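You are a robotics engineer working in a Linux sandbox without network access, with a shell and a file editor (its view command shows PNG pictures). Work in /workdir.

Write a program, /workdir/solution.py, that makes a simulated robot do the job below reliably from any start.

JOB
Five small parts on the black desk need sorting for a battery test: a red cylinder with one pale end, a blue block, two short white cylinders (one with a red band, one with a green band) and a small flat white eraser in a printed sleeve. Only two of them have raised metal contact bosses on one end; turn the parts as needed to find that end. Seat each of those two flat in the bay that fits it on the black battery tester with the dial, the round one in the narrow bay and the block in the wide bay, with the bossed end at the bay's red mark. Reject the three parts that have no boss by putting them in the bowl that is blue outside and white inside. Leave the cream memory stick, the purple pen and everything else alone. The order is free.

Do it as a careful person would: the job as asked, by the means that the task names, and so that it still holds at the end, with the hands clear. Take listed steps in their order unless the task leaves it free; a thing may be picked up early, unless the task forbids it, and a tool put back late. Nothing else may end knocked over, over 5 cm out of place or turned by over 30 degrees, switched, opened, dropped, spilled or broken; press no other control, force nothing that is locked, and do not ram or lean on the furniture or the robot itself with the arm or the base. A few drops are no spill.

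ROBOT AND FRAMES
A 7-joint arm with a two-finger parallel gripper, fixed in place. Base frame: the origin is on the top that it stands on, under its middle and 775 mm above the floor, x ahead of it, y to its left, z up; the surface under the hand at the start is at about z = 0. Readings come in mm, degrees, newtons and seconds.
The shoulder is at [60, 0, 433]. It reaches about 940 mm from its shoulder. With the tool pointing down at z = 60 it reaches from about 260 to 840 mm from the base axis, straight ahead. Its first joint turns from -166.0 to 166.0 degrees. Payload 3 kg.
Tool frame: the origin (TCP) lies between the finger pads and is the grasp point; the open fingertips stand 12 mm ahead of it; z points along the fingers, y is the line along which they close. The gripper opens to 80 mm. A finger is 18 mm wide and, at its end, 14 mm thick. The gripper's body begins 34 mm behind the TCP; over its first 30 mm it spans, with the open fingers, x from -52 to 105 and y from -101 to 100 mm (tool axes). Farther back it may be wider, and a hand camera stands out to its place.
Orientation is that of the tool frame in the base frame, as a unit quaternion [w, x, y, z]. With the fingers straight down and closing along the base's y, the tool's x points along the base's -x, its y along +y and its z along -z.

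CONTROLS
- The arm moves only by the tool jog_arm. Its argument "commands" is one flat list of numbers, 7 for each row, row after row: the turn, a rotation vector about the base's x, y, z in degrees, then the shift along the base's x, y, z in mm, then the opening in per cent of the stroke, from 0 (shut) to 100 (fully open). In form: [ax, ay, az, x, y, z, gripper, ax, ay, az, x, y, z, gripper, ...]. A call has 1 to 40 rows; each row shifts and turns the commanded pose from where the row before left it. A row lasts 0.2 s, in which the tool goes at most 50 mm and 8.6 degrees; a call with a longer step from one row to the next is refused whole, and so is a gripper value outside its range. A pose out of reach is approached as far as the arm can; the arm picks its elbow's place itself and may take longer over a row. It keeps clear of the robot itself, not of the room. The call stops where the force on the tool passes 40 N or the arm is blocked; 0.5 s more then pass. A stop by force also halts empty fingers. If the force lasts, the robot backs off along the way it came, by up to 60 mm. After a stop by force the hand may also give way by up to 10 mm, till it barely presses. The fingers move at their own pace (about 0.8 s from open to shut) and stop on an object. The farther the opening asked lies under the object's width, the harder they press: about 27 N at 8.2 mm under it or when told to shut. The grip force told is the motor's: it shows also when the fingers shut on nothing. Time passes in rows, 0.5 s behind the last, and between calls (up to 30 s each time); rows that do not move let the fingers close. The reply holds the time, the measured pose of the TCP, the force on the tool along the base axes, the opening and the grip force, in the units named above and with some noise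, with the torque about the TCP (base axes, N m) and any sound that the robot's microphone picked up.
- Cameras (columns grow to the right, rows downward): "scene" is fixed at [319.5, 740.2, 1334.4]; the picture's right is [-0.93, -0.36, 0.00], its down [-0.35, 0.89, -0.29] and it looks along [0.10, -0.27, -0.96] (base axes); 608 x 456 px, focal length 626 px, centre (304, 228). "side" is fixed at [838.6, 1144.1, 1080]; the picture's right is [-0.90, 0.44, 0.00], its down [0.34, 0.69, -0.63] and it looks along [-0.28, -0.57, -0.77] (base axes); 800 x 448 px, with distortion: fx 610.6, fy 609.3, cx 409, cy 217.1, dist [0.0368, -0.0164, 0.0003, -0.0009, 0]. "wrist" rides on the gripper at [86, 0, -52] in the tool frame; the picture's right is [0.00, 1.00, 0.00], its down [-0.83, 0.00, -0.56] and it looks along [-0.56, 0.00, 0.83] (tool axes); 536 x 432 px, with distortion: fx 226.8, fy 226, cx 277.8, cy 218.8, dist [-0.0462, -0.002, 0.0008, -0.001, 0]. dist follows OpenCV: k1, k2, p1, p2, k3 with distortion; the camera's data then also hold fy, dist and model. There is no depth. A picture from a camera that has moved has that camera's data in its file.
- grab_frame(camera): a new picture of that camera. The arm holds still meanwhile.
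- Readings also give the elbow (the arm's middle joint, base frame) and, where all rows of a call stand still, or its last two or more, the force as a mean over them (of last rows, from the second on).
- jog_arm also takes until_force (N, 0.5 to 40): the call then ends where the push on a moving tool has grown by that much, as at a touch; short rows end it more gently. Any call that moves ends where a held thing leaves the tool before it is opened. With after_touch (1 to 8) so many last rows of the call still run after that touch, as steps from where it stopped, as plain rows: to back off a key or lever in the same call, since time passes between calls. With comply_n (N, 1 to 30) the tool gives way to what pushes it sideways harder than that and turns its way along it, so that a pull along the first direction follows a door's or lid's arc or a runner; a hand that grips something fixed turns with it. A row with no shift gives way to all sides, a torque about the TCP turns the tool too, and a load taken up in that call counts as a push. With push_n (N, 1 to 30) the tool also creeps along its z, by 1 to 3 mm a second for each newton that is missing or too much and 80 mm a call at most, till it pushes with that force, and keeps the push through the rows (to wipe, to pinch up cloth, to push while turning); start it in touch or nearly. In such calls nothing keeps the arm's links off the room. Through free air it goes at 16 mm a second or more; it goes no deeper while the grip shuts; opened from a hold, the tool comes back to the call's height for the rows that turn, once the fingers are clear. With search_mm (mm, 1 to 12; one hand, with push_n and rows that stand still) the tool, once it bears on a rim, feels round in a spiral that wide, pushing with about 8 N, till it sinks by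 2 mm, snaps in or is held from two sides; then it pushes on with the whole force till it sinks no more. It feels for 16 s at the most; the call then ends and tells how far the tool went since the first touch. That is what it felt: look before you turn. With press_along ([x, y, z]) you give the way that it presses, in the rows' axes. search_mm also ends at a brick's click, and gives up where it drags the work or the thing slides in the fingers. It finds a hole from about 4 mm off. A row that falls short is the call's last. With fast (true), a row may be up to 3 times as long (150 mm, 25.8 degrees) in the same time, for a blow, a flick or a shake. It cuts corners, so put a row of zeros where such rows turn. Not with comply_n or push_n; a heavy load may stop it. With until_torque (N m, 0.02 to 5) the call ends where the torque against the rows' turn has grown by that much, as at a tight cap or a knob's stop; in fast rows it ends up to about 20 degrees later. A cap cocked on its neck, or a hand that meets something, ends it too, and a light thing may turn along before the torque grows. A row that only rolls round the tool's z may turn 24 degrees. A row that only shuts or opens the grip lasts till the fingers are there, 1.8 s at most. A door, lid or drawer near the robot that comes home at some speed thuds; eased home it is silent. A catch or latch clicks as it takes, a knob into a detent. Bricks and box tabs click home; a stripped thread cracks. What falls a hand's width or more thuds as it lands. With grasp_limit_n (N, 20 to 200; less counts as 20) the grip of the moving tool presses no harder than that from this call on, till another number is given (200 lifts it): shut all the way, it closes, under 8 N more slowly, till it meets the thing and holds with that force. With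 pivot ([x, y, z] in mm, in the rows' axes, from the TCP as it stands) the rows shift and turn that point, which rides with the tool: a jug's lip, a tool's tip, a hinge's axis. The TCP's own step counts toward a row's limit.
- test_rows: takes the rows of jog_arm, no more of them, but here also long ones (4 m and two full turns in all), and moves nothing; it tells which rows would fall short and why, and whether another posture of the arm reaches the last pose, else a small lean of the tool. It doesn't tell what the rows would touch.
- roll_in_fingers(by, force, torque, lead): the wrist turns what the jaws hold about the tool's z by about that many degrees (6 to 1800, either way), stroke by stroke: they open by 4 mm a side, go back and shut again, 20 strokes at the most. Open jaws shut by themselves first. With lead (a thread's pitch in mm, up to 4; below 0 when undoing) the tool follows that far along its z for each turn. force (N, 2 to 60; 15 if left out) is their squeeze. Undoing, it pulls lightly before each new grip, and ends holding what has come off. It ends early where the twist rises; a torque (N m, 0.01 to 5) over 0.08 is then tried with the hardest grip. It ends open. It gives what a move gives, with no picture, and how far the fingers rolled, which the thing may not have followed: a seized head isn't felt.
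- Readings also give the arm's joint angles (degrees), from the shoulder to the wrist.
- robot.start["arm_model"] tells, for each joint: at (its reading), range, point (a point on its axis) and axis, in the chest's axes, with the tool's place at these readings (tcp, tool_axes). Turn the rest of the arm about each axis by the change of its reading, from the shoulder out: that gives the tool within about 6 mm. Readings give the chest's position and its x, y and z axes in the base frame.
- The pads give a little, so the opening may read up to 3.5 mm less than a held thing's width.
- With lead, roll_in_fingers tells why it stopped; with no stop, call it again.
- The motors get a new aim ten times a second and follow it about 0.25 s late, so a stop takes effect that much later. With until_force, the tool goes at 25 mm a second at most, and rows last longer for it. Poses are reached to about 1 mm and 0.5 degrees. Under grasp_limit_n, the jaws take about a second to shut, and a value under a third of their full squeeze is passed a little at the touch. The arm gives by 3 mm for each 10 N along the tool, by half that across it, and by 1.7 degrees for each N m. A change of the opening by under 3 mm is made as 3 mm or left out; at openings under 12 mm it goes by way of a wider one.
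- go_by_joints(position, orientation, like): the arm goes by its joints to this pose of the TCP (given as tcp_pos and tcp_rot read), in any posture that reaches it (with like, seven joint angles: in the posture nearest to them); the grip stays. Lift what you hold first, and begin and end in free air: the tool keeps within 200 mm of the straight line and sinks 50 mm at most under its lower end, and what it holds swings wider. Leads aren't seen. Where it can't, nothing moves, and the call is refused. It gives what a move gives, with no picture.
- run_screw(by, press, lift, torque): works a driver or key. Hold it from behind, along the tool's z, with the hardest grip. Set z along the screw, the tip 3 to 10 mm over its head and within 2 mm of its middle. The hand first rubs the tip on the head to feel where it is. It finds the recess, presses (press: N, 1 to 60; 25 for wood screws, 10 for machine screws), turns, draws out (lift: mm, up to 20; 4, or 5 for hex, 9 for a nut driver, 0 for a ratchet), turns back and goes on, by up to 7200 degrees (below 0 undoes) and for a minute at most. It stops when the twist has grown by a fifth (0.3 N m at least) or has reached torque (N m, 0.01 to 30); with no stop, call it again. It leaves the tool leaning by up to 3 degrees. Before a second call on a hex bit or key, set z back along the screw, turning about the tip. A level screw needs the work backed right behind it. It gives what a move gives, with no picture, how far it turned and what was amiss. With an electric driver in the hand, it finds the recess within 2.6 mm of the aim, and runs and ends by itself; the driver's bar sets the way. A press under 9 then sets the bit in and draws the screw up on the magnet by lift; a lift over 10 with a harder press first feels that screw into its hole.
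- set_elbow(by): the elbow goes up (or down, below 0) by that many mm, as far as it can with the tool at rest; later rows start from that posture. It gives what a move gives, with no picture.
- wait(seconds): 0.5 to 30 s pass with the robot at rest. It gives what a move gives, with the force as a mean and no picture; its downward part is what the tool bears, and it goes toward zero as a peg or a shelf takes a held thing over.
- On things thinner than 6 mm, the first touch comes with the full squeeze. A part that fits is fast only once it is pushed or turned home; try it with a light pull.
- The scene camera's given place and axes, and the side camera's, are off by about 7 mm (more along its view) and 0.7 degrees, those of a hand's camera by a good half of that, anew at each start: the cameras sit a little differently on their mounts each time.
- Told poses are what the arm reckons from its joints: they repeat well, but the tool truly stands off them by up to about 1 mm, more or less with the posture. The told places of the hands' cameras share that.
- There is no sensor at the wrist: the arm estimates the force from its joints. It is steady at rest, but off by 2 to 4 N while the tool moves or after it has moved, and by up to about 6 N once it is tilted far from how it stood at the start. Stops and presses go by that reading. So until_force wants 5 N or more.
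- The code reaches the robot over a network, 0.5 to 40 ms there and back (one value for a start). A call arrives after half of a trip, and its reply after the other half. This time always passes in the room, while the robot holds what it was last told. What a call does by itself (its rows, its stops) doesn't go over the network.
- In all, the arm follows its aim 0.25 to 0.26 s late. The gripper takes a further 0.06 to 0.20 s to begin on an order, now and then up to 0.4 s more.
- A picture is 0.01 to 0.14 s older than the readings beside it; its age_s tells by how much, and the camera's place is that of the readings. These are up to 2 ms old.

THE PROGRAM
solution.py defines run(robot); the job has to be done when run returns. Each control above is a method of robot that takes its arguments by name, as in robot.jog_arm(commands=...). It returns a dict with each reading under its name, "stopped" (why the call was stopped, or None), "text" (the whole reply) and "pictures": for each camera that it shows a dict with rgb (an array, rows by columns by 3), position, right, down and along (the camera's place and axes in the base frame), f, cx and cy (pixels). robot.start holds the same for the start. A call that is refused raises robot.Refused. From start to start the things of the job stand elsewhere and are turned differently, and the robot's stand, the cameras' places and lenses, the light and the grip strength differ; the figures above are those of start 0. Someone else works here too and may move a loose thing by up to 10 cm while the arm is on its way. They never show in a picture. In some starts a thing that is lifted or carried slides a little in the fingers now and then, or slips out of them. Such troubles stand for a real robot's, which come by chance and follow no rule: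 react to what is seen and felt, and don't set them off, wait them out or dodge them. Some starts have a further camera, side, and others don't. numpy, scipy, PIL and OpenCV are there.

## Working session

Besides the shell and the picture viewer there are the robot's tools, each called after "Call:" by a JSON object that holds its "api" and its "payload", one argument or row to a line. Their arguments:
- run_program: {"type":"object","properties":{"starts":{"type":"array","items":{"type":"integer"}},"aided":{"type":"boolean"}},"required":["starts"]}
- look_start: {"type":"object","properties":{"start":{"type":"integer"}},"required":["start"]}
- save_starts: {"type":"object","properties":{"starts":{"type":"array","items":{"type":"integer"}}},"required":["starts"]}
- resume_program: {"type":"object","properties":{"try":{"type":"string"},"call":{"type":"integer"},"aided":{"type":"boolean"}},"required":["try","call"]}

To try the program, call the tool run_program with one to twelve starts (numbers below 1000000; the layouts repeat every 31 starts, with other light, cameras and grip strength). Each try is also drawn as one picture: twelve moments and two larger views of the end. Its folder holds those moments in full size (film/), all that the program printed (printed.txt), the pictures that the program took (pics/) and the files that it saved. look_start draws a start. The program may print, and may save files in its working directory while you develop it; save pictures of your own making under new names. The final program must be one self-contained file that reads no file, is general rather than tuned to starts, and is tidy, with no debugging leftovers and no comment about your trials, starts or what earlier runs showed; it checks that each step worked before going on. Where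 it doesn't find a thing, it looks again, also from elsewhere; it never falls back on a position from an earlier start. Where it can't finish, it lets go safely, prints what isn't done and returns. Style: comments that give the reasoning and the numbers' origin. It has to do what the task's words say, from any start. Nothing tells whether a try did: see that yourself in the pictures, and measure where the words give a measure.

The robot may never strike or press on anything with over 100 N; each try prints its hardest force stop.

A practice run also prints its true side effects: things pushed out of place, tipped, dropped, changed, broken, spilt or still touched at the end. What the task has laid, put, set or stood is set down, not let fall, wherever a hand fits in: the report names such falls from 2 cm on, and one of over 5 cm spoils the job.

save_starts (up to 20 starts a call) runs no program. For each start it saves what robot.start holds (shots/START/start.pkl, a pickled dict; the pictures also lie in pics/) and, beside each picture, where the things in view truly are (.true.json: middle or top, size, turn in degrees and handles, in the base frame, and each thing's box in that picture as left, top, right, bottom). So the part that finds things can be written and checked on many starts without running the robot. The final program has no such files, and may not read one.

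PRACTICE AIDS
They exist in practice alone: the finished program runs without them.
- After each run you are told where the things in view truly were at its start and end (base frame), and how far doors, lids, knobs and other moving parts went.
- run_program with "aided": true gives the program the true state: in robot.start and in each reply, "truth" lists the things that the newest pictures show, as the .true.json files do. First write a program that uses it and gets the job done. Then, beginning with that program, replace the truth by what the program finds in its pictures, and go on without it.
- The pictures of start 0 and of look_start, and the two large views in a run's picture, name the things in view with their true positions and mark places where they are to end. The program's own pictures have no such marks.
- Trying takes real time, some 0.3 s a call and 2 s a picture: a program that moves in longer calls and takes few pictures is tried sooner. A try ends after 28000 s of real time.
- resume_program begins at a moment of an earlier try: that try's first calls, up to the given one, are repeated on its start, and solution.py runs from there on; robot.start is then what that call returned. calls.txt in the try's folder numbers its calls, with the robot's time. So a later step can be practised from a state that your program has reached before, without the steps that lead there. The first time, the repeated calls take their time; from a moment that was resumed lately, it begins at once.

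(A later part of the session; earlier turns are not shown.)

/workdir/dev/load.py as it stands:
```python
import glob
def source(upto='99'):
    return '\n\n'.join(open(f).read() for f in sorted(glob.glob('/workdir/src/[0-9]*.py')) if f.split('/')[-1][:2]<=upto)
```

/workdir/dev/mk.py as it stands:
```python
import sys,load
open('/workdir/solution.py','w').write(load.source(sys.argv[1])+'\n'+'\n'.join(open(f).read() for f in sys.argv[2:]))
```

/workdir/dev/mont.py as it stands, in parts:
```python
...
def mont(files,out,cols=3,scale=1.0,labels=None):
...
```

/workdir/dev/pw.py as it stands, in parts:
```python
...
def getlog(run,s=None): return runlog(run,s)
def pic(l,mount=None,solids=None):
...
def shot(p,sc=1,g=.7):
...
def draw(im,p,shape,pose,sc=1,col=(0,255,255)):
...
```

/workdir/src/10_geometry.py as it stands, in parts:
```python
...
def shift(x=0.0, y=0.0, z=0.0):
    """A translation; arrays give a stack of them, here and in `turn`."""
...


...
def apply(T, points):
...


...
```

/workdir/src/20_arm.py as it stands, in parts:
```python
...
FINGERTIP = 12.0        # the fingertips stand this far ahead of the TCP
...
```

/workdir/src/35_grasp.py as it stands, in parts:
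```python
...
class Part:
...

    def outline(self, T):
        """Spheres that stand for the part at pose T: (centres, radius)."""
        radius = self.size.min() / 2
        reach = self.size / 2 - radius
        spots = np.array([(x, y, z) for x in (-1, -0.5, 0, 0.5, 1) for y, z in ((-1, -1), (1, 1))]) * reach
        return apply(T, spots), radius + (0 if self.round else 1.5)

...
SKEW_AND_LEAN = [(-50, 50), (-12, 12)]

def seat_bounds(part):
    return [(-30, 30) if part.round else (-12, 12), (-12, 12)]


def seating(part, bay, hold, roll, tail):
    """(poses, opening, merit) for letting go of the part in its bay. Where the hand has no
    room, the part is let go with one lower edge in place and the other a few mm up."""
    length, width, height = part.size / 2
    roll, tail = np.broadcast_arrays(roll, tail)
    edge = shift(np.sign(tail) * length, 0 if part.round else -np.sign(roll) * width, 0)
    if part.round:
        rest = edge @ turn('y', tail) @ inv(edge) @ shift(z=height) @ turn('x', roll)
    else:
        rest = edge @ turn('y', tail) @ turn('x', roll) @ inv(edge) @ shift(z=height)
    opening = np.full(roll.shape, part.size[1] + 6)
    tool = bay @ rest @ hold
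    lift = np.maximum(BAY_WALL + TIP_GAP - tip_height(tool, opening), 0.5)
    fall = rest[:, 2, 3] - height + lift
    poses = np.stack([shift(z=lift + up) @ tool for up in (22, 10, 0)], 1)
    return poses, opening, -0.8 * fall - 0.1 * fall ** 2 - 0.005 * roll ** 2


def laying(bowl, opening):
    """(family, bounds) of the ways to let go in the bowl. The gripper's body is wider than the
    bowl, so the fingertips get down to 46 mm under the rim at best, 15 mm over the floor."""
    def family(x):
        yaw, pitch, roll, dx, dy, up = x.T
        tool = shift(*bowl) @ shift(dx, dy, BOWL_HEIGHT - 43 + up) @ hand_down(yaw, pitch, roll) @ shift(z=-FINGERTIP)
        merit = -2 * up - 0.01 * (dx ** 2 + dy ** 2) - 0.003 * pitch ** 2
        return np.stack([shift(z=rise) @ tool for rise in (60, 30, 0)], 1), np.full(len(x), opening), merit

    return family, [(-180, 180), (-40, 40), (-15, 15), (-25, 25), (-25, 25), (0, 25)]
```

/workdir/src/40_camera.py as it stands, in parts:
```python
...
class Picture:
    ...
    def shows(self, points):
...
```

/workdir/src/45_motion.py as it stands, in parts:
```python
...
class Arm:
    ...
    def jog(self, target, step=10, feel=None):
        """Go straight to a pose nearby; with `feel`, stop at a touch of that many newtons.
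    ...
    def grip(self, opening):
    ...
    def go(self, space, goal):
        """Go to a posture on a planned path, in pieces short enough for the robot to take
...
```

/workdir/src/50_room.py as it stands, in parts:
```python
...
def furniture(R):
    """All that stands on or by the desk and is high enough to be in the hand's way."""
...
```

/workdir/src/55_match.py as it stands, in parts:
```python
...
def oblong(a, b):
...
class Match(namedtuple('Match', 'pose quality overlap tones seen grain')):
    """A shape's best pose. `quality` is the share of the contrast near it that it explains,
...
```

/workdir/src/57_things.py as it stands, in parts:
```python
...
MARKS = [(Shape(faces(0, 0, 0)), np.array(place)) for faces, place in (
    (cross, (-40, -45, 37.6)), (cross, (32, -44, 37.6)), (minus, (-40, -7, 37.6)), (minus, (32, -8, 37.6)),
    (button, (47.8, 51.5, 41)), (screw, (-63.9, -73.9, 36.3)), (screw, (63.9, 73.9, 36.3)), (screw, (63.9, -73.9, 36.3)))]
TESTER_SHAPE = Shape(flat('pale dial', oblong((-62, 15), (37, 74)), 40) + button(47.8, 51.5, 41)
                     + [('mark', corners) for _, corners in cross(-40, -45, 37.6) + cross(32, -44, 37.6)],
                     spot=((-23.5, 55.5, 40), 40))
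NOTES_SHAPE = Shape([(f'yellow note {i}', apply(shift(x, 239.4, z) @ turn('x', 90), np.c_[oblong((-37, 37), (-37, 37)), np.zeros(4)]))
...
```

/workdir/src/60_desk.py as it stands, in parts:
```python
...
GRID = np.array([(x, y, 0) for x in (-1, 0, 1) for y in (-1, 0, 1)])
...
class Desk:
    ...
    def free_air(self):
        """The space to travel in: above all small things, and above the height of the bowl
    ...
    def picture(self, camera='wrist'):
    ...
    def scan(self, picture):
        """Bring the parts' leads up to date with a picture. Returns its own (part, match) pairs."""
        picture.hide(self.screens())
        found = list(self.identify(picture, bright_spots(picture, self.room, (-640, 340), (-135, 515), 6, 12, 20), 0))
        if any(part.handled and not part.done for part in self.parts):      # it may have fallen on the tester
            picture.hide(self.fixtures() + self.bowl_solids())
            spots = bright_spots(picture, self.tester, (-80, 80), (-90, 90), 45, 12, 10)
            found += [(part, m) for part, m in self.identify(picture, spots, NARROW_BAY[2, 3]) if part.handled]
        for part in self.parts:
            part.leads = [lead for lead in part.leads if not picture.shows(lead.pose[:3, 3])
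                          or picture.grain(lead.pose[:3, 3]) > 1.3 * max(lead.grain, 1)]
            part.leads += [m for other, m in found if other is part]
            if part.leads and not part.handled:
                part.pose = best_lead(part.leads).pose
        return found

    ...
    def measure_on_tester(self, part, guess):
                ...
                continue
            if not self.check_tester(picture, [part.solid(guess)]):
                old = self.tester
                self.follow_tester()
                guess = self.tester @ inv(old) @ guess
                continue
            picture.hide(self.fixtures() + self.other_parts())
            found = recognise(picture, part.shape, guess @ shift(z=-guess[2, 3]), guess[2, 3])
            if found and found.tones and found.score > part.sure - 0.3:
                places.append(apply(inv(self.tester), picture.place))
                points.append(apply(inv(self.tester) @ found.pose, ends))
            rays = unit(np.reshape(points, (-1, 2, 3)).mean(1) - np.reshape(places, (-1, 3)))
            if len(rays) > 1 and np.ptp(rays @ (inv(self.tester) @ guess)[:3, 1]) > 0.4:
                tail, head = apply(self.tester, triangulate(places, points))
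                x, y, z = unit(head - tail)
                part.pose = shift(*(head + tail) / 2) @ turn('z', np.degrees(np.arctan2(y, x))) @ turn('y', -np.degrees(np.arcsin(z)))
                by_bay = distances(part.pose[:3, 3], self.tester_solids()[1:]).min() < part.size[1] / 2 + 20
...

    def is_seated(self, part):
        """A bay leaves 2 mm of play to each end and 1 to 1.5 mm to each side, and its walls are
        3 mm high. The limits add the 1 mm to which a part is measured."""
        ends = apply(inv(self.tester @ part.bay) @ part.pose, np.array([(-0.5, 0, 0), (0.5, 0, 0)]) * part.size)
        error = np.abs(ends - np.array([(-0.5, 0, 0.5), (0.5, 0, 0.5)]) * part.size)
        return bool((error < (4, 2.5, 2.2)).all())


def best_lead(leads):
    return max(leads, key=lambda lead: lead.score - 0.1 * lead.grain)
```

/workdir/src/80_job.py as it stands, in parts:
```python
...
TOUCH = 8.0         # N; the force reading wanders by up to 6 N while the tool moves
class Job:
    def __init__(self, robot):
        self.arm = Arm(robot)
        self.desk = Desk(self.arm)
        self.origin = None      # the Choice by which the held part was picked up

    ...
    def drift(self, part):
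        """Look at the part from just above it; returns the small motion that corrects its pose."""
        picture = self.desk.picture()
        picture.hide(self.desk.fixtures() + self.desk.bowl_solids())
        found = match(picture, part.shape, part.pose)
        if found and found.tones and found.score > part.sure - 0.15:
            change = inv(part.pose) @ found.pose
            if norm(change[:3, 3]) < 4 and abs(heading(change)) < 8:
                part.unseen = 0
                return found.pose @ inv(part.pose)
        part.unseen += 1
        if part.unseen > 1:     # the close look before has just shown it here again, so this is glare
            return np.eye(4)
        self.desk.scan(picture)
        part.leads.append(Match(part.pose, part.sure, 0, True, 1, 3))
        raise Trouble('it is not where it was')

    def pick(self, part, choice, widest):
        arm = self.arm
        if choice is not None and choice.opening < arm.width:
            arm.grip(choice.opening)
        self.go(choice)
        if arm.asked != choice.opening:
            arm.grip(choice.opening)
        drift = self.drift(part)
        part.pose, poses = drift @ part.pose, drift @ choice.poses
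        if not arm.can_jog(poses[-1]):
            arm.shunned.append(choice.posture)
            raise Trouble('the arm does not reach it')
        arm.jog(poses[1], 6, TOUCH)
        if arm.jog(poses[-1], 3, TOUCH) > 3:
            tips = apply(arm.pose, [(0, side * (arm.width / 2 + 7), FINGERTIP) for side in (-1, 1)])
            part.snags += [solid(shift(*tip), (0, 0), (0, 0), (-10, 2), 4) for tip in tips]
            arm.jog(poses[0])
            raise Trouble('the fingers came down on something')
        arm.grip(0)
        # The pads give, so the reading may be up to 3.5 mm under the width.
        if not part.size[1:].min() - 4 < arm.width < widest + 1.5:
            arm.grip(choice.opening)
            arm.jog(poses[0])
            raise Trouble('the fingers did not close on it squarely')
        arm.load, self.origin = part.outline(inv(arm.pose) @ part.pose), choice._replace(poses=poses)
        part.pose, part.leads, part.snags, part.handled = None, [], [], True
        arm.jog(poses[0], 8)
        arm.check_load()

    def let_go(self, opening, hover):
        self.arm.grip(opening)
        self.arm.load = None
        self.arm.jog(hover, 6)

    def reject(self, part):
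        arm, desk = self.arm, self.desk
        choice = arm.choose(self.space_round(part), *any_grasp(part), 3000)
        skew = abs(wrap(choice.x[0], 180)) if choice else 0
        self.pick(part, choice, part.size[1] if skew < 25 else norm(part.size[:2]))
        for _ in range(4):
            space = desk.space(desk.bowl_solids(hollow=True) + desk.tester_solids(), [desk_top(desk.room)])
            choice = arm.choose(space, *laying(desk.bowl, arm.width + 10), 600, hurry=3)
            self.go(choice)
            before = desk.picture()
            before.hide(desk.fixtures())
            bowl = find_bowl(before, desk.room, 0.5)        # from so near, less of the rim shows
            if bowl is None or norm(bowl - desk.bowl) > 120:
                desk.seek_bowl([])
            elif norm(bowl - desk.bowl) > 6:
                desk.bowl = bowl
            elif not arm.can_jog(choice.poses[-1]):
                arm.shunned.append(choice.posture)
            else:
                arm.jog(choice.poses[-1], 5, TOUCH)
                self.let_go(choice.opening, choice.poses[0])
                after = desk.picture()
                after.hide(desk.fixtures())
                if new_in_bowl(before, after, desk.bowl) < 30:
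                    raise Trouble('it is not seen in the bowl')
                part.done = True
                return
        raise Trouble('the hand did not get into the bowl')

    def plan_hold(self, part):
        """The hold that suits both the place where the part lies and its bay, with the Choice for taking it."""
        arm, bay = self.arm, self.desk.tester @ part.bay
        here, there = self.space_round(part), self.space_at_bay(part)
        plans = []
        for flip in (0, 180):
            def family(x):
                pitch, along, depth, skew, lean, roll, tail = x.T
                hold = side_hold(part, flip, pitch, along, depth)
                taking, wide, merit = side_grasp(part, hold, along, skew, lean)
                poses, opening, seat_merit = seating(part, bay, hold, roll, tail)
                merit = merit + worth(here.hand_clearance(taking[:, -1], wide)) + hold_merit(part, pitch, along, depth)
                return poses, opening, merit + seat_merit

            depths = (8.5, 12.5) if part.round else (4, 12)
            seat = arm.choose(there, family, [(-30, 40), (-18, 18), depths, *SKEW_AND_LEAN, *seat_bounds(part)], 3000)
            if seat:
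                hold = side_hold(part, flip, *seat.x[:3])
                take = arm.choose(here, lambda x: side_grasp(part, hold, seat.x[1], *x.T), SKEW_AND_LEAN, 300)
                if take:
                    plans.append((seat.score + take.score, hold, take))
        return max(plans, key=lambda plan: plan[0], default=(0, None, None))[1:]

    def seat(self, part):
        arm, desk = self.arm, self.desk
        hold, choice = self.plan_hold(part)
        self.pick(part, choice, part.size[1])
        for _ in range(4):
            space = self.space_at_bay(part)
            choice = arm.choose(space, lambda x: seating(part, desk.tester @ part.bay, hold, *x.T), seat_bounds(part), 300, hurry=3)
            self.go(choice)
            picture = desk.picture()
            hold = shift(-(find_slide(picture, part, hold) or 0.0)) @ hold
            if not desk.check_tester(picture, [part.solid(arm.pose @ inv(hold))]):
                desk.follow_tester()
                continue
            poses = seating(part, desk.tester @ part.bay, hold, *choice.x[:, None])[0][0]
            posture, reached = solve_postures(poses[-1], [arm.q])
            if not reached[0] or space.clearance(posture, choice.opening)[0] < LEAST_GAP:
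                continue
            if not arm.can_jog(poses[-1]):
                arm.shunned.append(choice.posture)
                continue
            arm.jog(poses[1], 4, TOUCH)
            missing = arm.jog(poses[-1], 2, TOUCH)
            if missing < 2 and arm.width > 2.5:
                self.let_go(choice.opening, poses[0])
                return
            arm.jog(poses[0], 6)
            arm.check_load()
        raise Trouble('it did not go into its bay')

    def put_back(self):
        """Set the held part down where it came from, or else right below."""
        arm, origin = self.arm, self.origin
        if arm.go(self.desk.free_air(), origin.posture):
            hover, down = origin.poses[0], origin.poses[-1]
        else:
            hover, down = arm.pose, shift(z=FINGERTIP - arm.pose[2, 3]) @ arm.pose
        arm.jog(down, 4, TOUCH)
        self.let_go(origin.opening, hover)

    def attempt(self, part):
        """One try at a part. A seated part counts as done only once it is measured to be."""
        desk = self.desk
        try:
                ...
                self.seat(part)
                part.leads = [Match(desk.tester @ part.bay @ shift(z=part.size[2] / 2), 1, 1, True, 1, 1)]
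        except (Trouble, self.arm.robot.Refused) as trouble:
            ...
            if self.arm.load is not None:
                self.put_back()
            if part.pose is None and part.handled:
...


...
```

```bash
cd /workdir && cat > dev/ed.py <<'EOF'
import glob
def sub(n,a,b):
    f=glob.glob(f'/workdir/src/{n}_*.py')[0] if isinstance(n,int) else n
    s=open(f).read(); assert s.count(a)==1,(f,a,s.count(a)); open(f,'w').write(s.replace(a,b))
def cut(n,a,b,new):
    f=glob.glob(f'/workdir/src/{n}_*.py')[0] if isinstance(n,int) else n
    s=open(f).read(); assert s.count(a)==1,(f,a,s.count(a)); i=s.index(a); j=len(s) if b is None else s.index(b,i+1); open(f,'w').write(s[:i]+new+s[j:])
EOF
cd dev && python3 - <<'EOF'
from ed import *
sub(57,"oblong((-62, 15), (37, 74)), 40)","oblong((-59.3, 14.5), (37.5, 72.2)), 39)")
sub(57,"spot=((-23.5, 55.5, 40), 40)","spot=((-22.4, 54.9, 39), 40)")
cut(35,"def seat_bounds","    length, width, height = part.size / 2\n    roll",'''def seat_bounds(part):
    return [(-30, 30) if part.round else (-12, 12), (-12, 12), (-20, 20), (-20, 20)]


def seating(part, bay, hold, roll, tail, dx=0.0, dy=0.0):
    """(poses, opening, merit) for letting go of the part in its bay. Where the hand has no
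    room, the part is let go with one lower edge in place and the other a few mm up. It comes
    from (dx, dy) aside to just above the contact tabs, as the robot's stand may overhang."""
''')
cut(35,"    poses = np.stack([shift(z=lift + up)","\n\ndef laying",'''    poses = np.stack([shift(dx, dy, lift + 22) @ tool, shift(z=lift + 9) @ tool, shift(z=lift) @ tool], 1)
    return poses, opening, -1.6 * fall - 0.25 * fall ** 2 - 0.012 * roll ** 2 - 0.01 * (dx ** 2 + dy ** 2)
''')
sub(80,"*SKEW_AND_LEAN, *seat_bounds(part)], 3000)","*SKEW_AND_LEAN, *seat_bounds(part)[:2]], 3000)")
sub(80,"self.let_go(choice.opening, poses[0])\n                return\n            arm.jog(poses[0], 6)","self.let_go(choice.opening, poses)\n                return\n            self.back_off(poses)")
sub(80,'''    def let_go(self, opening, hover):
        self.arm.grip(opening)
        self.arm.load = None
        self.arm.jog(hover, 6)
''','''    def back_off(self, poses):
        for pose in poses[1::-1]:
            self.arm.jog(pose, 6)

    def let_go(self, opening, poses):
        self.arm.grip(opening)
        self.arm.load = None
        self.back_off(poses)
''')
sub(80,"self.let_go(choice.opening, choice.poses[0])","self.let_go(choice.opening, choice.poses)")
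cut(80,"    def put_back","    def attempt",'''    def put_back(self, part):
        """Set the held part down where it came from, or else right below."""
        arm = self.arm
        choice, pose = self.origin
        if arm.go(self.desk.free_air(), choice.posture):
            poses = choice.poses
        else:
            poses = np.array([arm.pose, arm.pose, shift(z=FINGERTIP - arm.pose[2, 3]) @ arm.pose])
        arm.jog(poses[1], 6, TOUCH)
        arm.jog(poses[2], 4, TOUCH)
        part.pose = arm.pose @ inv(choice.poses[2]) @ pose
        self.let_go(choice.opening, poses)
        part.expect(part.pose)

''')
sub(80,"self.put_back()","self.put_back(part)")
sub(80,"self.origin = None      # the Choice by which the held part was picked up","self.origin = None      # the Choice by which the held part was picked up, and its pose then")
sub(80,"arm.load, self.origin = part.outline(inv(arm.pose) @ part.pose), choice._replace(poses=poses)","arm.load, self.origin = part.outline(inv(arm.pose) @ part.pose), (choice._replace(poses=poses), part.pose)")
sub(80,"part.leads = [Match(desk.tester @ part.bay @ shift(z=part.size[2] / 2), 1, 1, True, 1, 1)]","part.expect(desk.tester @ part.bay @ shift(z=part.size[2] / 2))")
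sub(80,"part.leads.append(Match(part.pose, part.sure, 0, True, 1, 3))","part.expect(part.pose, part.sure - 0.2)")
sub(35,"    def outline(self, T):",'''    def expect(self, pose, score=2.0):
        """Add a lead that comes from no picture, but from where the part should be."""
        self.pose = pose
        self.leads.append(Match(pose, score, 0.0, True, 1.0, 1.0))

    def outline(self, T):''')
sub(80,"        part.pose = arm.pose @ inv(choice.poses[2]) @ pose\n        self.let_go(choice.opening, poses)\n        part.expect(part.pose)\n","        part.expect(arm.pose @ inv(choice.poses[2]) @ pose)\n        self.let_go(choice.opening, poses)\n")
sub(60,"found.score > part.sure - 0.3:","found.score > part.sure - 0.1:")
sub(60,'''            part.leads = [lead for lead in part.leads if not picture.shows(lead.pose[:3, 3])
''','''            part.leads = [lead for lead in part.leads if not picture.shows(apply(lead.pose, GRID * part.size / 2)).all()
''')
cut(60,"    def is_seated","\n\ndef best_lead",'''    def is_seated(self, part):
        """A bay leaves 2 mm of play to each end, and to each side 1.5 mm for the block and 2.3 mm
        for the cylinder. An end on a contact tab lies 7 mm high. The limits add the 1 mm to which
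        a part is measured; a cylinder seems 2 mm too high, as its underside is in shade."""
        ends = np.array([(-0.5, 0, 0), (0.5, 0, 0)]) * part.size
        error = apply(inv(self.tester @ part.bay) @ part.pose, ends) - ends - (0, 0, part.size[2] / 2)
        limits = (4, 3.4, 4.5) if part.round else (4, 2.3, 2.5)
        return bool((np.abs(error) < limits).all() and np.ptp(error[:, 2]) < 3)
''')
EOF
python3 mk.py 99 h.py; cat > sm.sh <<'EOF'
#!/bin/bash
# short digest of the notes of a run
for d in /workdir/runs/$1_start*; do echo "## $d"; grep -E "${2:-room0|get_bear|PRINT|REFUSED|STOPPED|FAILED|is_seated|Trace|Error|END|False|way_out}" $d/notes.txt | cut -c1-${3:-190} | sed 's/the cylinder with the //; s/array//'; done
EOF
chmod +x sm.sh
```

```text
(no output)
```

Call:
{"api": "run_program", "payload": {
  "starts": [3,39,62,11],
  "aided": true
}}

```text
start 3: the program ran to its end; ended at 710 s after 348 calls; force stops 0; side effects: none; picture: runs/019_start3/film.png
truly, at the start (base frame, mm): aa cell middle [314.0, 353.0, 7.0], turned 25.0 degrees; tester cell bay top [222.0, 231.0, 37.0], turned -135.0 degrees; nine volt battery middle [354.0, 252.0, 9.0], turned 65.0 degrees; tester nine volt bay top [171.0, 180.0, 37.0], turned -135.0 degrees; cartridge fuse middle [382.0, 325.0, 5.0], turned -135.0 degrees; cereal bowl middle [417.0, 446.0, 34.0], turned -135.0 degrees; cartridge fuse middle [230.0, 340.0, 5.0], turned -115.0 degrees; eraser middle [511.0, 14.0, 4.0], turned -117.0 degrees; pen middle [441.0, 248.0, 5.0], turned -129.0 degrees; sticky note middle [552.0, 185.0, 62.0], turned -135.0 degrees; sticky note middle [484.0, 118.0, 70.0], turned -135.0 degrees; white charging cord middle [521.0, 247.0, 2.0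]; sticky note middle [428.0, 62.0, 69.0], turned -135.0 degrees; battery tester middle [212.0, 184.0, 23.0], turned -135.0 degrees; sticky note middle [672.0, 306.0, 62.0], turned -135.0 degrees; battery tester button middle [215.0, 113.0, 38.0], slid to -0.0 (shut 0.0, open 3.0)
truly, at the end (base frame, mm): aa cell middle [223.0, 229.0, 46.0], turned -134.0 degrees; tester cell bay top [222.0, 231.0, 37.0], turned -135.0 degrees; nine volt battery middle [354.0, 250.0, 9.0], turned 59.0 degrees; tester nine volt bay top [171.0, 180.0, 37.0], turned -135.0 degrees; cartridge fuse middle [413.0, 421.0, 13.0], turned 82.0 degrees; cereal bowl middle [417.0, 446.0, 34.0], turned -135.0 degrees; cartridge fuse middle [418.0, 445.0, 13.0], turned 170.0 degrees; eraser middle [402.0, 448.0, 12.0], turned 81.0 degrees; headphones middle [624.0, 497.0, 44.0], turned 177.0 degrees; pen middle [441.0, 248.0, 5.0], turned -129.0 degrees; middle desk drawer middle [463.0, 409.0, -89.0], slid to 0.0 (shut 0.0, open 312.0); white charging cord middle [521.0, 247.0, 2.0]; sticky note middle [672.0, 306.0, 62.0], turned -135.0 degrees; sticky note middle [552.0, 185.0, 62.0], turned -135.0 degrees; sticky note middle [745.0, 378.0, 62.0], turned -135.0 degrees; interface line input button middle [754.0, 650.0, 67.0], slid to -0.0 (shut 0.0, open 3.0)
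truly, parts that move: battery tester button slides from 0 (shut) to 3 (open) mm: -0 at the start, -0 to -0 on the way, -0 at the end; computer power button slides from 0 (shut) to 3 (open) mm: -0 at the start, -0 to -0 on the way, -0 at the end; camera record button slides from 0 (shut) to 3 (open) mm: -0 at the start, -0 to -0 on the way, -0 at the end; battery tester needle turns from 0 (shut) to 76 (open) degrees: -0 at the start, -0 to -0 on the way, -0 at the end; right desk drawer slides from 0 (shut) to 312 (open) mm: 0 at the start, 0 to 0 on the way, 0 at the end; middle desk drawer slides from 0 (shut) to 312 (open) mm: 0 at the start, 0 to 0 on the way, 0 at the end; interface line input button slides from 0 (shut) to 3 (open) mm: -0 at the start, -0 to -0 on the way, -0 at the end; interface piano input button slides from 0 (shut) to 3 (open) mm: -0 at the start, -0 to -0 on the way, -0 at the end
the blue block: it did not go into its bay
the blue block: it did not go into its bay
the blue block: it did not go into its bay
the blue block: it did not go into its bay
the blue block: it did not go into its bay
the blue block: it did not go into its bay
Not done: the blue block

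start 39: the program ran to its end; ended at 1831 s after 790 calls; force stops 0; side effects: eraser was dropped, not set down; picture: runs/019_start39/film.png
truly, at the start (base frame, mm): aa cell middle [314.0, 353.0, 7.0], turned 25.0 degrees; tester cell bay top [222.0, 231.0, 37.0], turned -135.0 degrees; nine volt battery middle [354.0, 252.0, 9.0], turned 65.0 degrees; tester nine volt bay top [171.0, 180.0, 37.0], turned -135.0 degrees; cartridge fuse middle [382.0, 325.0, 5.0], turned -135.0 degrees; cereal bowl middle [417.0, 446.0, 34.0], turned -135.0 degrees; cartridge fuse middle [230.0, 340.0, 5.0], turned -115.0 degrees; eraser middle [589.0, 12.0, 4.0], turned 1.0 degrees; computer power button middle [390.0, 6.0, 239.0], slid to -0.0 (shut 0.0, open 3.0); pen middle [441.0, 248.0, 5.0], turned -129.0 degrees; battery tester middle [212.0, 184.0, 23.0], turned -135.0 degrees; sticky note middle [484.0, 118.0, 70.0], turned -135.0 degrees; sticky note middle [552.0, 185.0, 62.0], turned -135.0 degrees; battery tester button middle [215.0, 113.0, 38.0], slid to -0.0 (shut 0.0, open 3.0); white charging cord middle [521.0, 247.0, 2.0]; sticky note middle [428.0, 62.0, 69.0], turned -135.0 degrees
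truly, at the end (base frame, mm): aa cell middle [222.0, 227.0, 46.0], turned -134.0 degrees; tester cell bay top [222.0, 231.0, 37.0], turned -135.0 degrees; nine volt battery middle [261.0, 334.0, 9.0], turned 154.0 degrees; tester nine volt bay top [171.0, 180.0, 37.0], turned -135.0 degrees; cartridge fuse middle [393.0, 440.0, 13.0], turned 8.0 degrees; cereal bowl middle [417.0, 446.0, 34.0], turned -135.0 degrees; cartridge fuse middle [417.0, 444.0, 13.0], turned 132.0 degrees; eraser middle [534.0, 410.0, 7.0], turned -176.0 degrees; headphones middle [624.0, 497.0, 44.0], turned 177.0 degrees; pen middle [441.0, 248.0, 5.0], turned -129.0 degrees; white charging cord middle [521.0, 247.0, 2.0]; middle desk drawer middle [463.0, 409.0, -89.0], slid to 0.0 (shut 0.0, open 312.0); sticky note middle [552.0, 185.0, 62.0], turned -135.0 degrees; sticky note middle [672.0, 306.0, 62.0], turned -135.0 degrees; battery tester middle [212.0, 184.0, 23.0], turned -135.0 degrees; sticky note middle [484.0, 118.0, 70.0], turned -135.0 degrees
truly, parts that move: computer power button slides from 0 (shut) to 3 (open) mm: -0 at the start, -0 to -0 on the way, -0 at the end; battery tester button slides from 0 (shut) to 3 (open) mm: -0 at the start, -0 to -0 on the way, -0 at the end; camera record button slides from 0 (shut) to 3 (open) mm: -0 at the start, -0 to -0 on the way, -0 at the end; battery tester needle turns from 0 (shut) to 76 (open) degrees: -0 at the start, -0 to -0 on the way, -0 at the end; middle desk drawer slides from 0 (shut) to 312 (open) mm: 0 at the start, 0 to 0 on the way, 0 at the end; interface line input button slides from 0 (shut) to 3 (open) mm: -0 at the start, -0 to -0 on the way, -0 at the end; interface piano input button slides from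 0 (shut) to 3 (open) mm: -0 at the start, -0 to -0 on the way, -0 at the end; interface mute button slides from 0 (shut) to 3 (open) mm: -0 at the start, -0 to -0 on the way, -0 at the end
the eraser: it slipped out of the fingers
the eraser: it was not found
the eraser: it was not found
the eraser: it was not found
the eraser: it was not found
the eraser: it was not found
the blue block: it did not go into its bay
the blue block: the tester's marks could not be made out
the blue block: no clear way was found
the blue block: there is no room for the hand
the blue block: it did not go into its bay
the blue block: it did not go into its bay
Not done: the eraser
Not done: the blue block

start 62: the program ran to its end; ended at 240 s after 138 calls; force stops 0; side effects: none; picture: runs/019_start62/film.png
truly, at the start (base frame, mm): aa cell middle [527.0, 565.0, 7.0], turned 25.0 degrees; tester cell bay top [434.0, 443.0, 37.0], turned -135.0 degrees; nine volt battery middle [566.0, 464.0, 9.0], turned 65.0 degrees; tester nine volt bay top [383.0, 392.0, 37.0], turned -135.0 degrees; cartridge fuse middle [595.0, 537.0, 5.0], turned -135.0 degrees; cereal bowl middle [629.0, 658.0, 34.0], turned -135.0 degrees; cartridge fuse middle [442.0, 553.0, 5.0], turned -115.0 degrees; eraser middle [562.0, 221.0, 4.0], turned -99.0 degrees; computer power button middle [602.0, 218.0, 239.0], slid to -0.0 (shut 0.0, open 3.0); right speaker middle [496.0, 10.0, 193.0], turned -155.0 degrees; sticky note middle [641.0, 274.0, 69.0], turned -135.0 degrees; camera record button middle [451.0, 182.0, 45.0], slid to -0.0 (shut 0.0, open 3.0); pocket camera middle [456.0, 194.0, 21.0], turned -129.0 degrees; battery tester button middle [427.0, 325.0, 38.0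], slid to -0.0 (shut 0.0, open 3.0); sticky note middle [696.0, 330.0, 70.0], turned -135.0 degrees; memory stick middle [604.0, 170.0, 7.0], turned -115.0 degrees
truly, at the end (base frame, mm): aa cell middle [435.0, 444.0, 46.0], turned -135.0 degrees; tester cell bay top [434.0, 443.0, 37.0], turned -135.0 degrees; nine volt battery middle [385.0, 391.0, 48.0], turned -135.0 degrees; tester nine volt bay top [383.0, 392.0, 37.0], turned -135.0 degrees; cartridge fuse middle [638.0, 657.0, 13.0], turned -125.0 degrees; cereal bowl middle [629.0, 658.0, 34.0], turned -135.0 degrees; cartridge fuse middle [627.0, 649.0, 18.0], turned 164.0 degrees; eraser middle [616.0, 642.0, 23.0], turned -133.0 degrees; battery tester middle [424.0, 396.0, 23.0], turned -135.0 degrees; battery tester button middle [427.0, 325.0, 38.0], slid to -0.0 (shut 0.0, open 3.0); computer power button middle [602.0, 218.0, 239.0], slid to -0.0 (shut 0.0, open 3.0); pen middle [653.0, 460.0, 5.0], turned -129.0 degrees; sticky note middle [696.0, 330.0, 70.0], turned -135.0 degrees; sticky note middle [641.0, 274.0, 69.0], turned -135.0 degrees; sticky note middle [764.0, 397.0, 62.0], turned -135.0 degrees; white charging cord middle [733.0, 459.0, 2.0]
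truly, parts that move: computer power button slides from 0 (shut) to 3 (open) mm: -0 at the start, -0 to -0 on the way, -0 at the end; camera record button slides from 0 (shut) to 3 (open) mm: -0 at the start, -0 to -0 on the way, -0 at the end; battery tester button slides from 0 (shut) to 3 (open) mm: -0 at the start, -0 to -0 on the way, -0 at the end; right desk drawer slides from 0 (shut) to 312 (open) mm: 0 at the start, 0 to 0 on the way, 0 at the end; battery tester needle turns from 0 (shut) to 76 (open) degrees: -0 at the start, -0 to -0 on the way, -0 at the end; middle desk drawer slides from 0 (shut) to 312 (open) mm: 0 at the start, 0 to 0 on the way, 0 at the end
the eraser: it is not where it was

start 11: the program ran to its end; ended at 802 s after 420 calls; force stops 0; side effects: none; picture: runs/019_start11/film.png
truly, at the start (base frame, mm): aa cell middle [314.0, 353.0, 7.0], turned 25.0 degrees; tester cell bay top [222.0, 231.0, 37.0], turned -135.0 degrees; nine volt battery middle [354.0, 252.0, 9.0], turned 65.0 degrees; tester nine volt bay top [171.0, 180.0, 37.0], turned -135.0 degrees; cartridge fuse middle [382.0, 325.0, 5.0], turned -135.0 degrees; cereal bowl middle [417.0, 446.0, 34.0], turned -135.0 degrees; cartridge fuse middle [230.0, 340.0, 5.0], turned -115.0 degrees; eraser middle [278.0, 55.0, 4.0], turned -30.0 degrees; computer power button middle [390.0, 6.0, 239.0], slid to -0.0 (shut 0.0, open 3.0); sticky note middle [428.0, 62.0, 69.0], turned -135.0 degrees; right speaker middle [284.0, -202.0, 193.0], turned -155.0 degrees; sticky note middle [484.0, 118.0, 70.0], turned -135.0 degrees; camera record button middle [239.0, -31.0, 45.0], slid to -0.0 (shut 0.0, open 3.0); battery tester button middle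 [215.0, 113.0, 38.0], slid to -0.0 (shut 0.0, open 3.0); pocket camera middle [244.0, -18.0, 21.0], turned -129.0 degrees; memory stick middle [392.0, -42.0, 7.0], turned -115.0 degrees
truly, at the end (base frame, mm): aa cell middle [224.0, 229.0, 46.0], turned -134.0 degrees; tester cell bay top [222.0, 231.0, 37.0], turned -135.0 degrees; nine volt battery middle [347.0, 248.0, 9.0], turned 62.0 degrees; tester nine volt bay top [171.0, 180.0, 37.0], turned -135.0 degrees; cartridge fuse middle [416.0, 440.0, 13.0], turned -114.0 degrees; cereal bowl middle [423.0, 447.0, 34.0], turned -125.0 degrees; cartridge fuse middle [425.0, 447.0, 19.0], turned 113.0 degrees; eraser middle [426.0, 467.0, 15.0], turned -165.0 degrees; pen middle [441.0, 248.0, 5.0], turned -129.0 degrees; headphones middle [624.0, 497.0, 44.0], turned 177.0 degrees; white charging cord middle [521.0, 247.0, 2.0]; middle desk drawer middle [463.0, 409.0, -89.0], slid to 0.0 (shut 0.0, open 312.0); sticky note middle [552.0, 185.0, 62.0], turned -135.0 degrees; battery tester middle [212.0, 184.0, 23.0], turned -135.0 degrees; sticky note middle [672.0, 306.0, 62.0], turned -135.0 degrees; sticky note middle [484.0, 118.0, 70.0], turned -135.0 degrees
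truly, parts that move: computer power button slides from 0 (shut) to 3 (open) mm: -0 at the start, -0 to -0 on the way, -0 at the end; camera record button slides from 0 (shut) to 3 (open) mm: -0 at the start, -0 to -0 on the way, -0 at the end; battery tester button slides from 0 (shut) to 3 (open) mm: -0 at the start, -0 to -0 on the way, -0 at the end; battery tester needle turns from 0 (shut) to 76 (open) degrees: -0 at the start, -0 to -0 on the way, -0 at the end; right desk drawer slides from 0 (shut) to 312 (open) mm: 0 at the start, 0 to 0 on the way, 0 at the end; middle desk drawer slides from 0 (shut) to 312 (open) mm: 0 at the start, 0 to 0 on the way, 0 at the end
the eraser: the fingers did not close on it squarely
the blue block: no clear way was found
the blue block: it did not go into its bay
the blue block: the tester's marks could not be made out
the blue block: it did not go into its bay
the blue block: it did not go into its bay
the blue block: it did not go into its bay
Not done: the blue block
```

```bash
cd /workdir && sed -i 's/^def print(\*a): N(.PRINT.,\*a); builtins.print(\*a)/def print(*a): N("PRINT",*a)/' dev/h.py; grep -A22 -m1 "===== the blue" runs/019_start3/notes.txt | cut -c1-170; echo; grep -A22 -m1 "===== the eraser" runs/019_start39/notes.txt | cut -c1-170; dev/sm.sh 019 "room0|get_bear|REFUSED|STOPPED|FAILED|is_seated|Trace|Error|END|way_out" | awk '{k=$2} c[k]++<9'
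```

```text
[107|181s] ===== the blue block
[109|183s] scan #25 block:1.90@-147,54,8 stick:1.84@-146,-136,7 pen:1.74@-154,123,5
[109|183s] measure_on_desk True err [ 0.7 -0.4 -0.5] -0deg tilt 90 clutter 0
[112|194s] drift #26 moved 0.8 unseen 0 err [-0.1 -0.5 -0.5] -1deg tilt 90
[117|200s] pick x [-2.   6.6] gap 25 width 24.9
[119|208s] go x [8.2 0.  8.1 0.7] gap 6
[120|208s] find_slide #27 0.5 -> err [-0.   0.1  0. ] -0deg tilt 90
[120|208s] fit_marks #27 1/1 [0.1 0.5] -0.1deg
[120|208s] way_out [ 2.7 40. ]
[125|216s] fit_marks #28 5/5 [0.3 0.4] -0.2deg
[128|227s] go x [8.7 0.1 7.4 1.9] gap 7
[129|227s] find_slide #29 0.1 -> err [-0.2 -0.2  0.2] -0deg tilt 90
[129|227s] fit_marks #29 1/1 [0.1 0.4] -0.2deg
[131|231s] fit_marks #30 5/5 [0.1 0.5] -0.1deg
[132|238s] go x [ 8.8  0.1  7.  -2. ] gap 7
[133|238s] find_slide #31 -0.1 -> err [-0.4  0.2 -0. ] 1deg tilt 90
[133|238s] fit_marks #31 1/1 [-0.1  0.5] -0.1deg
[135|241s] fit_marks #32 4/4 [-0.  0.] -0.1deg
[136|247s] go x [ 8.7 -0.   7.3 -2.6] gap 7
[137|247s] find_slide #33 0.1 -> err [-0.6 -0.3  0.3] -0deg tilt 90
[137|247s] fit_marks #33 1/1 [0.1 0.4] -0.1deg
[137|247s] way_out [ 6. 40.]
[141|252s] fit_marks #34 0/0 [-0.  0.] -0.1deg

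[53|94s] ===== the eraser
[61|107s] scan #16 eraser:1.97@-146,391,3 stick:1.63@21,284,7
[61|107s] measure_on_desk True err [ 0.1 -0.5 -0.5] -0deg tilt 0 clutter 0
[64|114s] drift #17 moved 0.5 unseen 0 err [-0.4 -0.5 -0.5] -0deg tilt 0
[69|120s] pick x [74.3 28.6 -2.3  0.5  7. ] gap 24 width 36.1
[75|136s] STOPPED go_by_joints the held thing left the tool; the commanded pose is now the measured one [-1.9, -1.8, -0.6] [530.7, 387.6, 204.8]
[75|136s] PRINT the eraser: it slipped out of the fingers
[75|136s] ===== the eraser
[76|136s] scan #18 stick:1.73@22,298,7 block:1.81@-160,67,8
[77|136s] scan #19 stick:1.90@21,290,7 cylinder:1.83@-201,-46,7 block:1.82@-159,54,8 pen:1.70@-166,123,5
[79|146s] scan #20 eraser:1.71@-388,69,3
[81|153s] scan #21 eraser:1.58@-389,69,3
[81|153s] measure_on_desk False  clutter 0
[83|158s] scan #22 
[83|158s] measure_on_desk False  clutter 0
[85|164s] scan #23 block:1.65@-149,55,8 eraser:1.50@-388,69,3 cylinder:1.59@-190,-46,7 cylinder:1.59@-190,-46,7 pen:1.68@-156,124,5 eraser:1.50@-387,69,3
[87|172s] scan #24 block:1.63@-149,55,8 pen:1.70@-156,124,5 eraser:1.44@61,-81,42
[89|182s] fit_marks #25 3/3 [0.6 0.3] -0.2deg
[92|186s] fit_marks #26 5/5 [0.6 0.7] -0.2deg
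[94|188s] fit_marks #27 0/0 [0.6 0.7] -0.2deg
[96|190s] fit_marks #28 6/6 [0.1 0.7] -0.1deg
[98|193s] fit_marks #29 2/2 none
[98|193s] measure_on_tester False err [438.9 179.8  35.5] -3deg tilt 90
## /workdir/runs/019_start11
[0|0s] room0 [-0.8 -6. ] -1.1deg
[1|4s] way_out [-13.    9.3]
[15|20s] get_bearings room [1.1 0.2] 0.1deg doubt 0.0 tester [0.6 0.7] 0.3deg leads [1, 1, 1, 1, 1]
[84|149s] STOPPED jog_arm stopped in row 6: the force on the tool changed by as much as was asked; the commanded pose now lies on the row's line, as far along as the tool got [1.1, -1.2, 1.9
[122|211s] is_seated True ends [-3.2 -0.7  1.8 -3.2 -0.4  1.5] true (([-2.8, -0.1,  7. ]), 1, 90, [37.0, 55.0])
[176|302s] REFUSED go_by_joints it found no way there; nothing moved
[176|302s] go FAILED
[177|302s] REFUSED go_by_joints it found no way there; nothing moved
[184|325s] STOPPED jog_arm stopped in row 5: the force on the tool changed by as much as was asked; the commanded pose now lies on the row's line, as far along as the tool got [-0.3, 0.2, -0
[224|427s] STOPPED jog_arm stopped in row 5: the force on the tool changed by as much as was asked; the commanded pose now lies on the row's line, as far along as the tool got [0.6, -1.8, 1.
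[260|502s] STOPPED jog_arm stopped in row 5: the force on the tool changed by as much as was asked; the commanded pose now lies on the row's line, as far along as the tool got [0.7, -1.4, -0
[280|552s] way_out [ 6.9 40. ]
[292|572s] way_out [ 3. 40.]
[326|631s] way_out [ 7.6 40. ]
[351|676s] way_out [ 6.3 40. ]
[382|736s] way_out [ 6.4 40. ]
[394|760s] way_out [ 5.9 40. ]
[399|771s] way_out [ 5.4 40. ]
[414|792s] STOPPED jog_arm stopped in row 5: the force on the tool changed by as much as was asked; the commanded pose now lies on the row's line, as far along as the tool got [-0.8, -0.2, -
[420|802s] END cpu 371
## /workdir/runs/019_start3
[0|0s] room0 [-4.3  3.9] -0.7deg
[13|16s] get_bearings room [-1.1 -2.5] -0.5deg doubt 0.0 tester [0.1 0.3] -0.2deg leads [1, 1, 1, 1, 1]
[107|181s] is_seated True ends [-3.2 -0.1  1.7 -3.2  0.4  1.4] true (([-2.1,  0.6,  7. ]), 1, 90, [37.0, 55.0])
[120|208s] way_out [ 2.7 40. ]
[302|616s] STOPPED jog_arm stopped in row 5: the force on the tool changed by as much as was asked; the commanded pose now lies on the row's line, as far along as the tool got [0.3, 0.3, 0.5
[348|710s] END cpu 328
## /workdir/runs/019_start39
[0|0s] room0 [-3.7 -3.9] -0.9deg
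[13|16s] get_bearings room [ 1.2 -3.1] -0.2deg doubt 0.0 tester [0.  0.4] -0.1deg leads [1, 1, 1, 1, 1]
[75|136s] STOPPED go_by_joints the held thing left the tool; the commanded pose is now the measured one [-1.9, -1.8, -0.6] [530.7, 387.6, 204.8]
[206|527s] REFUSED go_by_joints it found no way there; nothing moved
[207|527s] REFUSED go_by_joints it found no way there; nothing moved
[208|527s] REFUSED go_by_joints it found no way there; nothing moved
[208|527s] go FAILED
[511|1326s] is_seated True ends [-3.3  1.9  2.  -3.3  2.   1.6] true (([-2.8,  2.8,  7. ]), 1, 90, [39.0, 53.0])
[591|1472s] REFUSED go_by_joints it found no way there; nothing moved
[592|1472s] REFUSED go_by_joints it found no way there; nothing moved
[593|1472s] REFUSED go_by_joints it found no way there; nothing moved
[593|1472s] go FAILED
[605|1496s] REFUSED go_by_joints it found no way there; nothing moved
[605|1496s] go FAILED
[606|1496s] go FAILED
[606|1496s] view FAILED [-1.2  3.7 46. ] {}
[659|1574s] go FAILED
[660|1574s] go FAILED
[662|1580s] STOPPED jog_arm stopped in row 23: the force on the tool changed by as much as was asked; the commanded pose now lies on the row's line, as far along as the tool got [-1.3, -2.2,
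[790|1831s] END cpu 1000
## /workdir/runs/019_start62
[0|0s] room0 [ 3.2 -0.4] 0.2deg
[14|19s] get_bearings room [-0.4 -0.9] -0.2deg doubt 0.0 tester [0.3 1.2] -0.1deg leads [1, 1, 2, 1, 1]
[111|195s] is_seated True ends [-0.9 -1.3  1.3 -0.9 -1.1  2.2] true (([-0. , -1.5,  7. ]), 0, 90, [37.0, 55.0])
[135|235s] is_seated True ends [-2.  -0.7  1.3 -2.  -0.4  1.4] true (([-2.1, -0.6,  9. ]), 0, 90, [39.0, 56.0])
[138|240s] END cpu 87
```

```bash
cd /workdir/dev && cat > t1.py <<'EOF'
from pw import *
ims=[];labs=[]
for s in (3,11,39,62):
    G=getlog('019',s); k=0
    for l in G['log']:
        if l['stack'][-2:]==['seat','picture']:
            if 'blue' in l['part']:
                k+=1
                if k>1: continue
            p=pic(l,solids=furniture(l['room'])); im=shot(p)
            for sh,pl in MARKS: draw(im,p,sh,l['tester']@shift(*pl))
            ims.append(im); labs.append(f"{s} {l['n']}")
mont(ims,'/tmp/a.png',4,.85,labs)
EOF
python3 t1.py; sed -n '/===== the eraser/,/===== the red cyl/p' ../runs/019_start11/notes.txt | cut -c1-260 | tail -16;  grep -B6 -A3 -m2 REFUSED ../runs/019_start11/notes.txt | cut -c1-150
```

```text
[60|97s] scan #17 stick:1.86@32,288,7 eraser:1.93@44,137,3
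[60|97s] measure_on_desk True err [-0.5 -0.9 -0.5] 0deg tilt 0 clutter 12
[65|110s] drift #18 moved 1.4 unseen 0 err [ 1.  -1.1 -0.5] 0deg tilt 0
[71|117s] PRINT the eraser: the fingers did not close on it squarely
[71|117s] ===== the eraser
[73|119s] scan #19 stick:1.87@32,288,7 stick:1.75@-162,43,7 pen:1.70@-155,121,5
[73|119s] measure_on_desk False  clutter 12
[74|119s] scan #20 block:1.84@-143,54,8 cylinder:1.79@-186,-45,7 eraser:1.85@127,89,3 pen:1.73@-149,123,5
[76|128s] scan #21 stick:1.83@31,289,7 eraser:1.88@121,88,3 pen:1.85@-154,121,5
[76|128s] measure_on_desk True err [-0.1 -0.2 -0.5] 0deg tilt 0 clutter 0
[81|145s] drift #22 moved 2.5 unseen 0 err [-2.6 -0.6 -0.5] -0deg tilt 0
[84|149s] STOPPED jog_arm stopped in row 6: the force on the tool changed by as much as was asked; the commanded pose now lies on the row's line, as far along as the tool got [1.1, -1.2, 1.9] [193.3, 32.2, 15.1]
[86|151s] pick x [  8.6 -16.1   1.3   1.    6.5] gap 7 width 12.4
[90|161s] go x [146.    0.2   0.    0.4   4.3   6.4] gap 17
[97|168s] new_in_bowl #24 1590
[97|168s] ===== the red cylinder
[168|296s] go x [10.5  0.   6.1  2.5] gap 11
[169|296s] find_slide #48 -0.4 -> err [1.9 0.2 3.4] 0deg tilt 97
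[169|296s] fit_marks #48 1/1 [-0.1  0.5] 0.1deg
[171|300s] fit_marks #49 0/0 [0.5 0.4] 0.1deg
[173|300s] seek_tester #51 [0.1 3.4] -0.3deg
[175|302s] fit_marks #52 3/3 [0.4 0.5] 0.3deg
[176|302s] REFUSED go_by_joints it found no way there; nothing moved
[176|302s] go FAILED
[176|302s] PRINT the blue block: no clear way was found
[177|302s] REFUSED go_by_joints it found no way there; nothing moved
[184|325s] STOPPED jog_arm stopped in row 5: the force on the tool changed by as much as was asked; the commanded pose now lies on the row's line, as 
[184|325s] jog missing 3.7
[187|329s] jog missing 1.3
```

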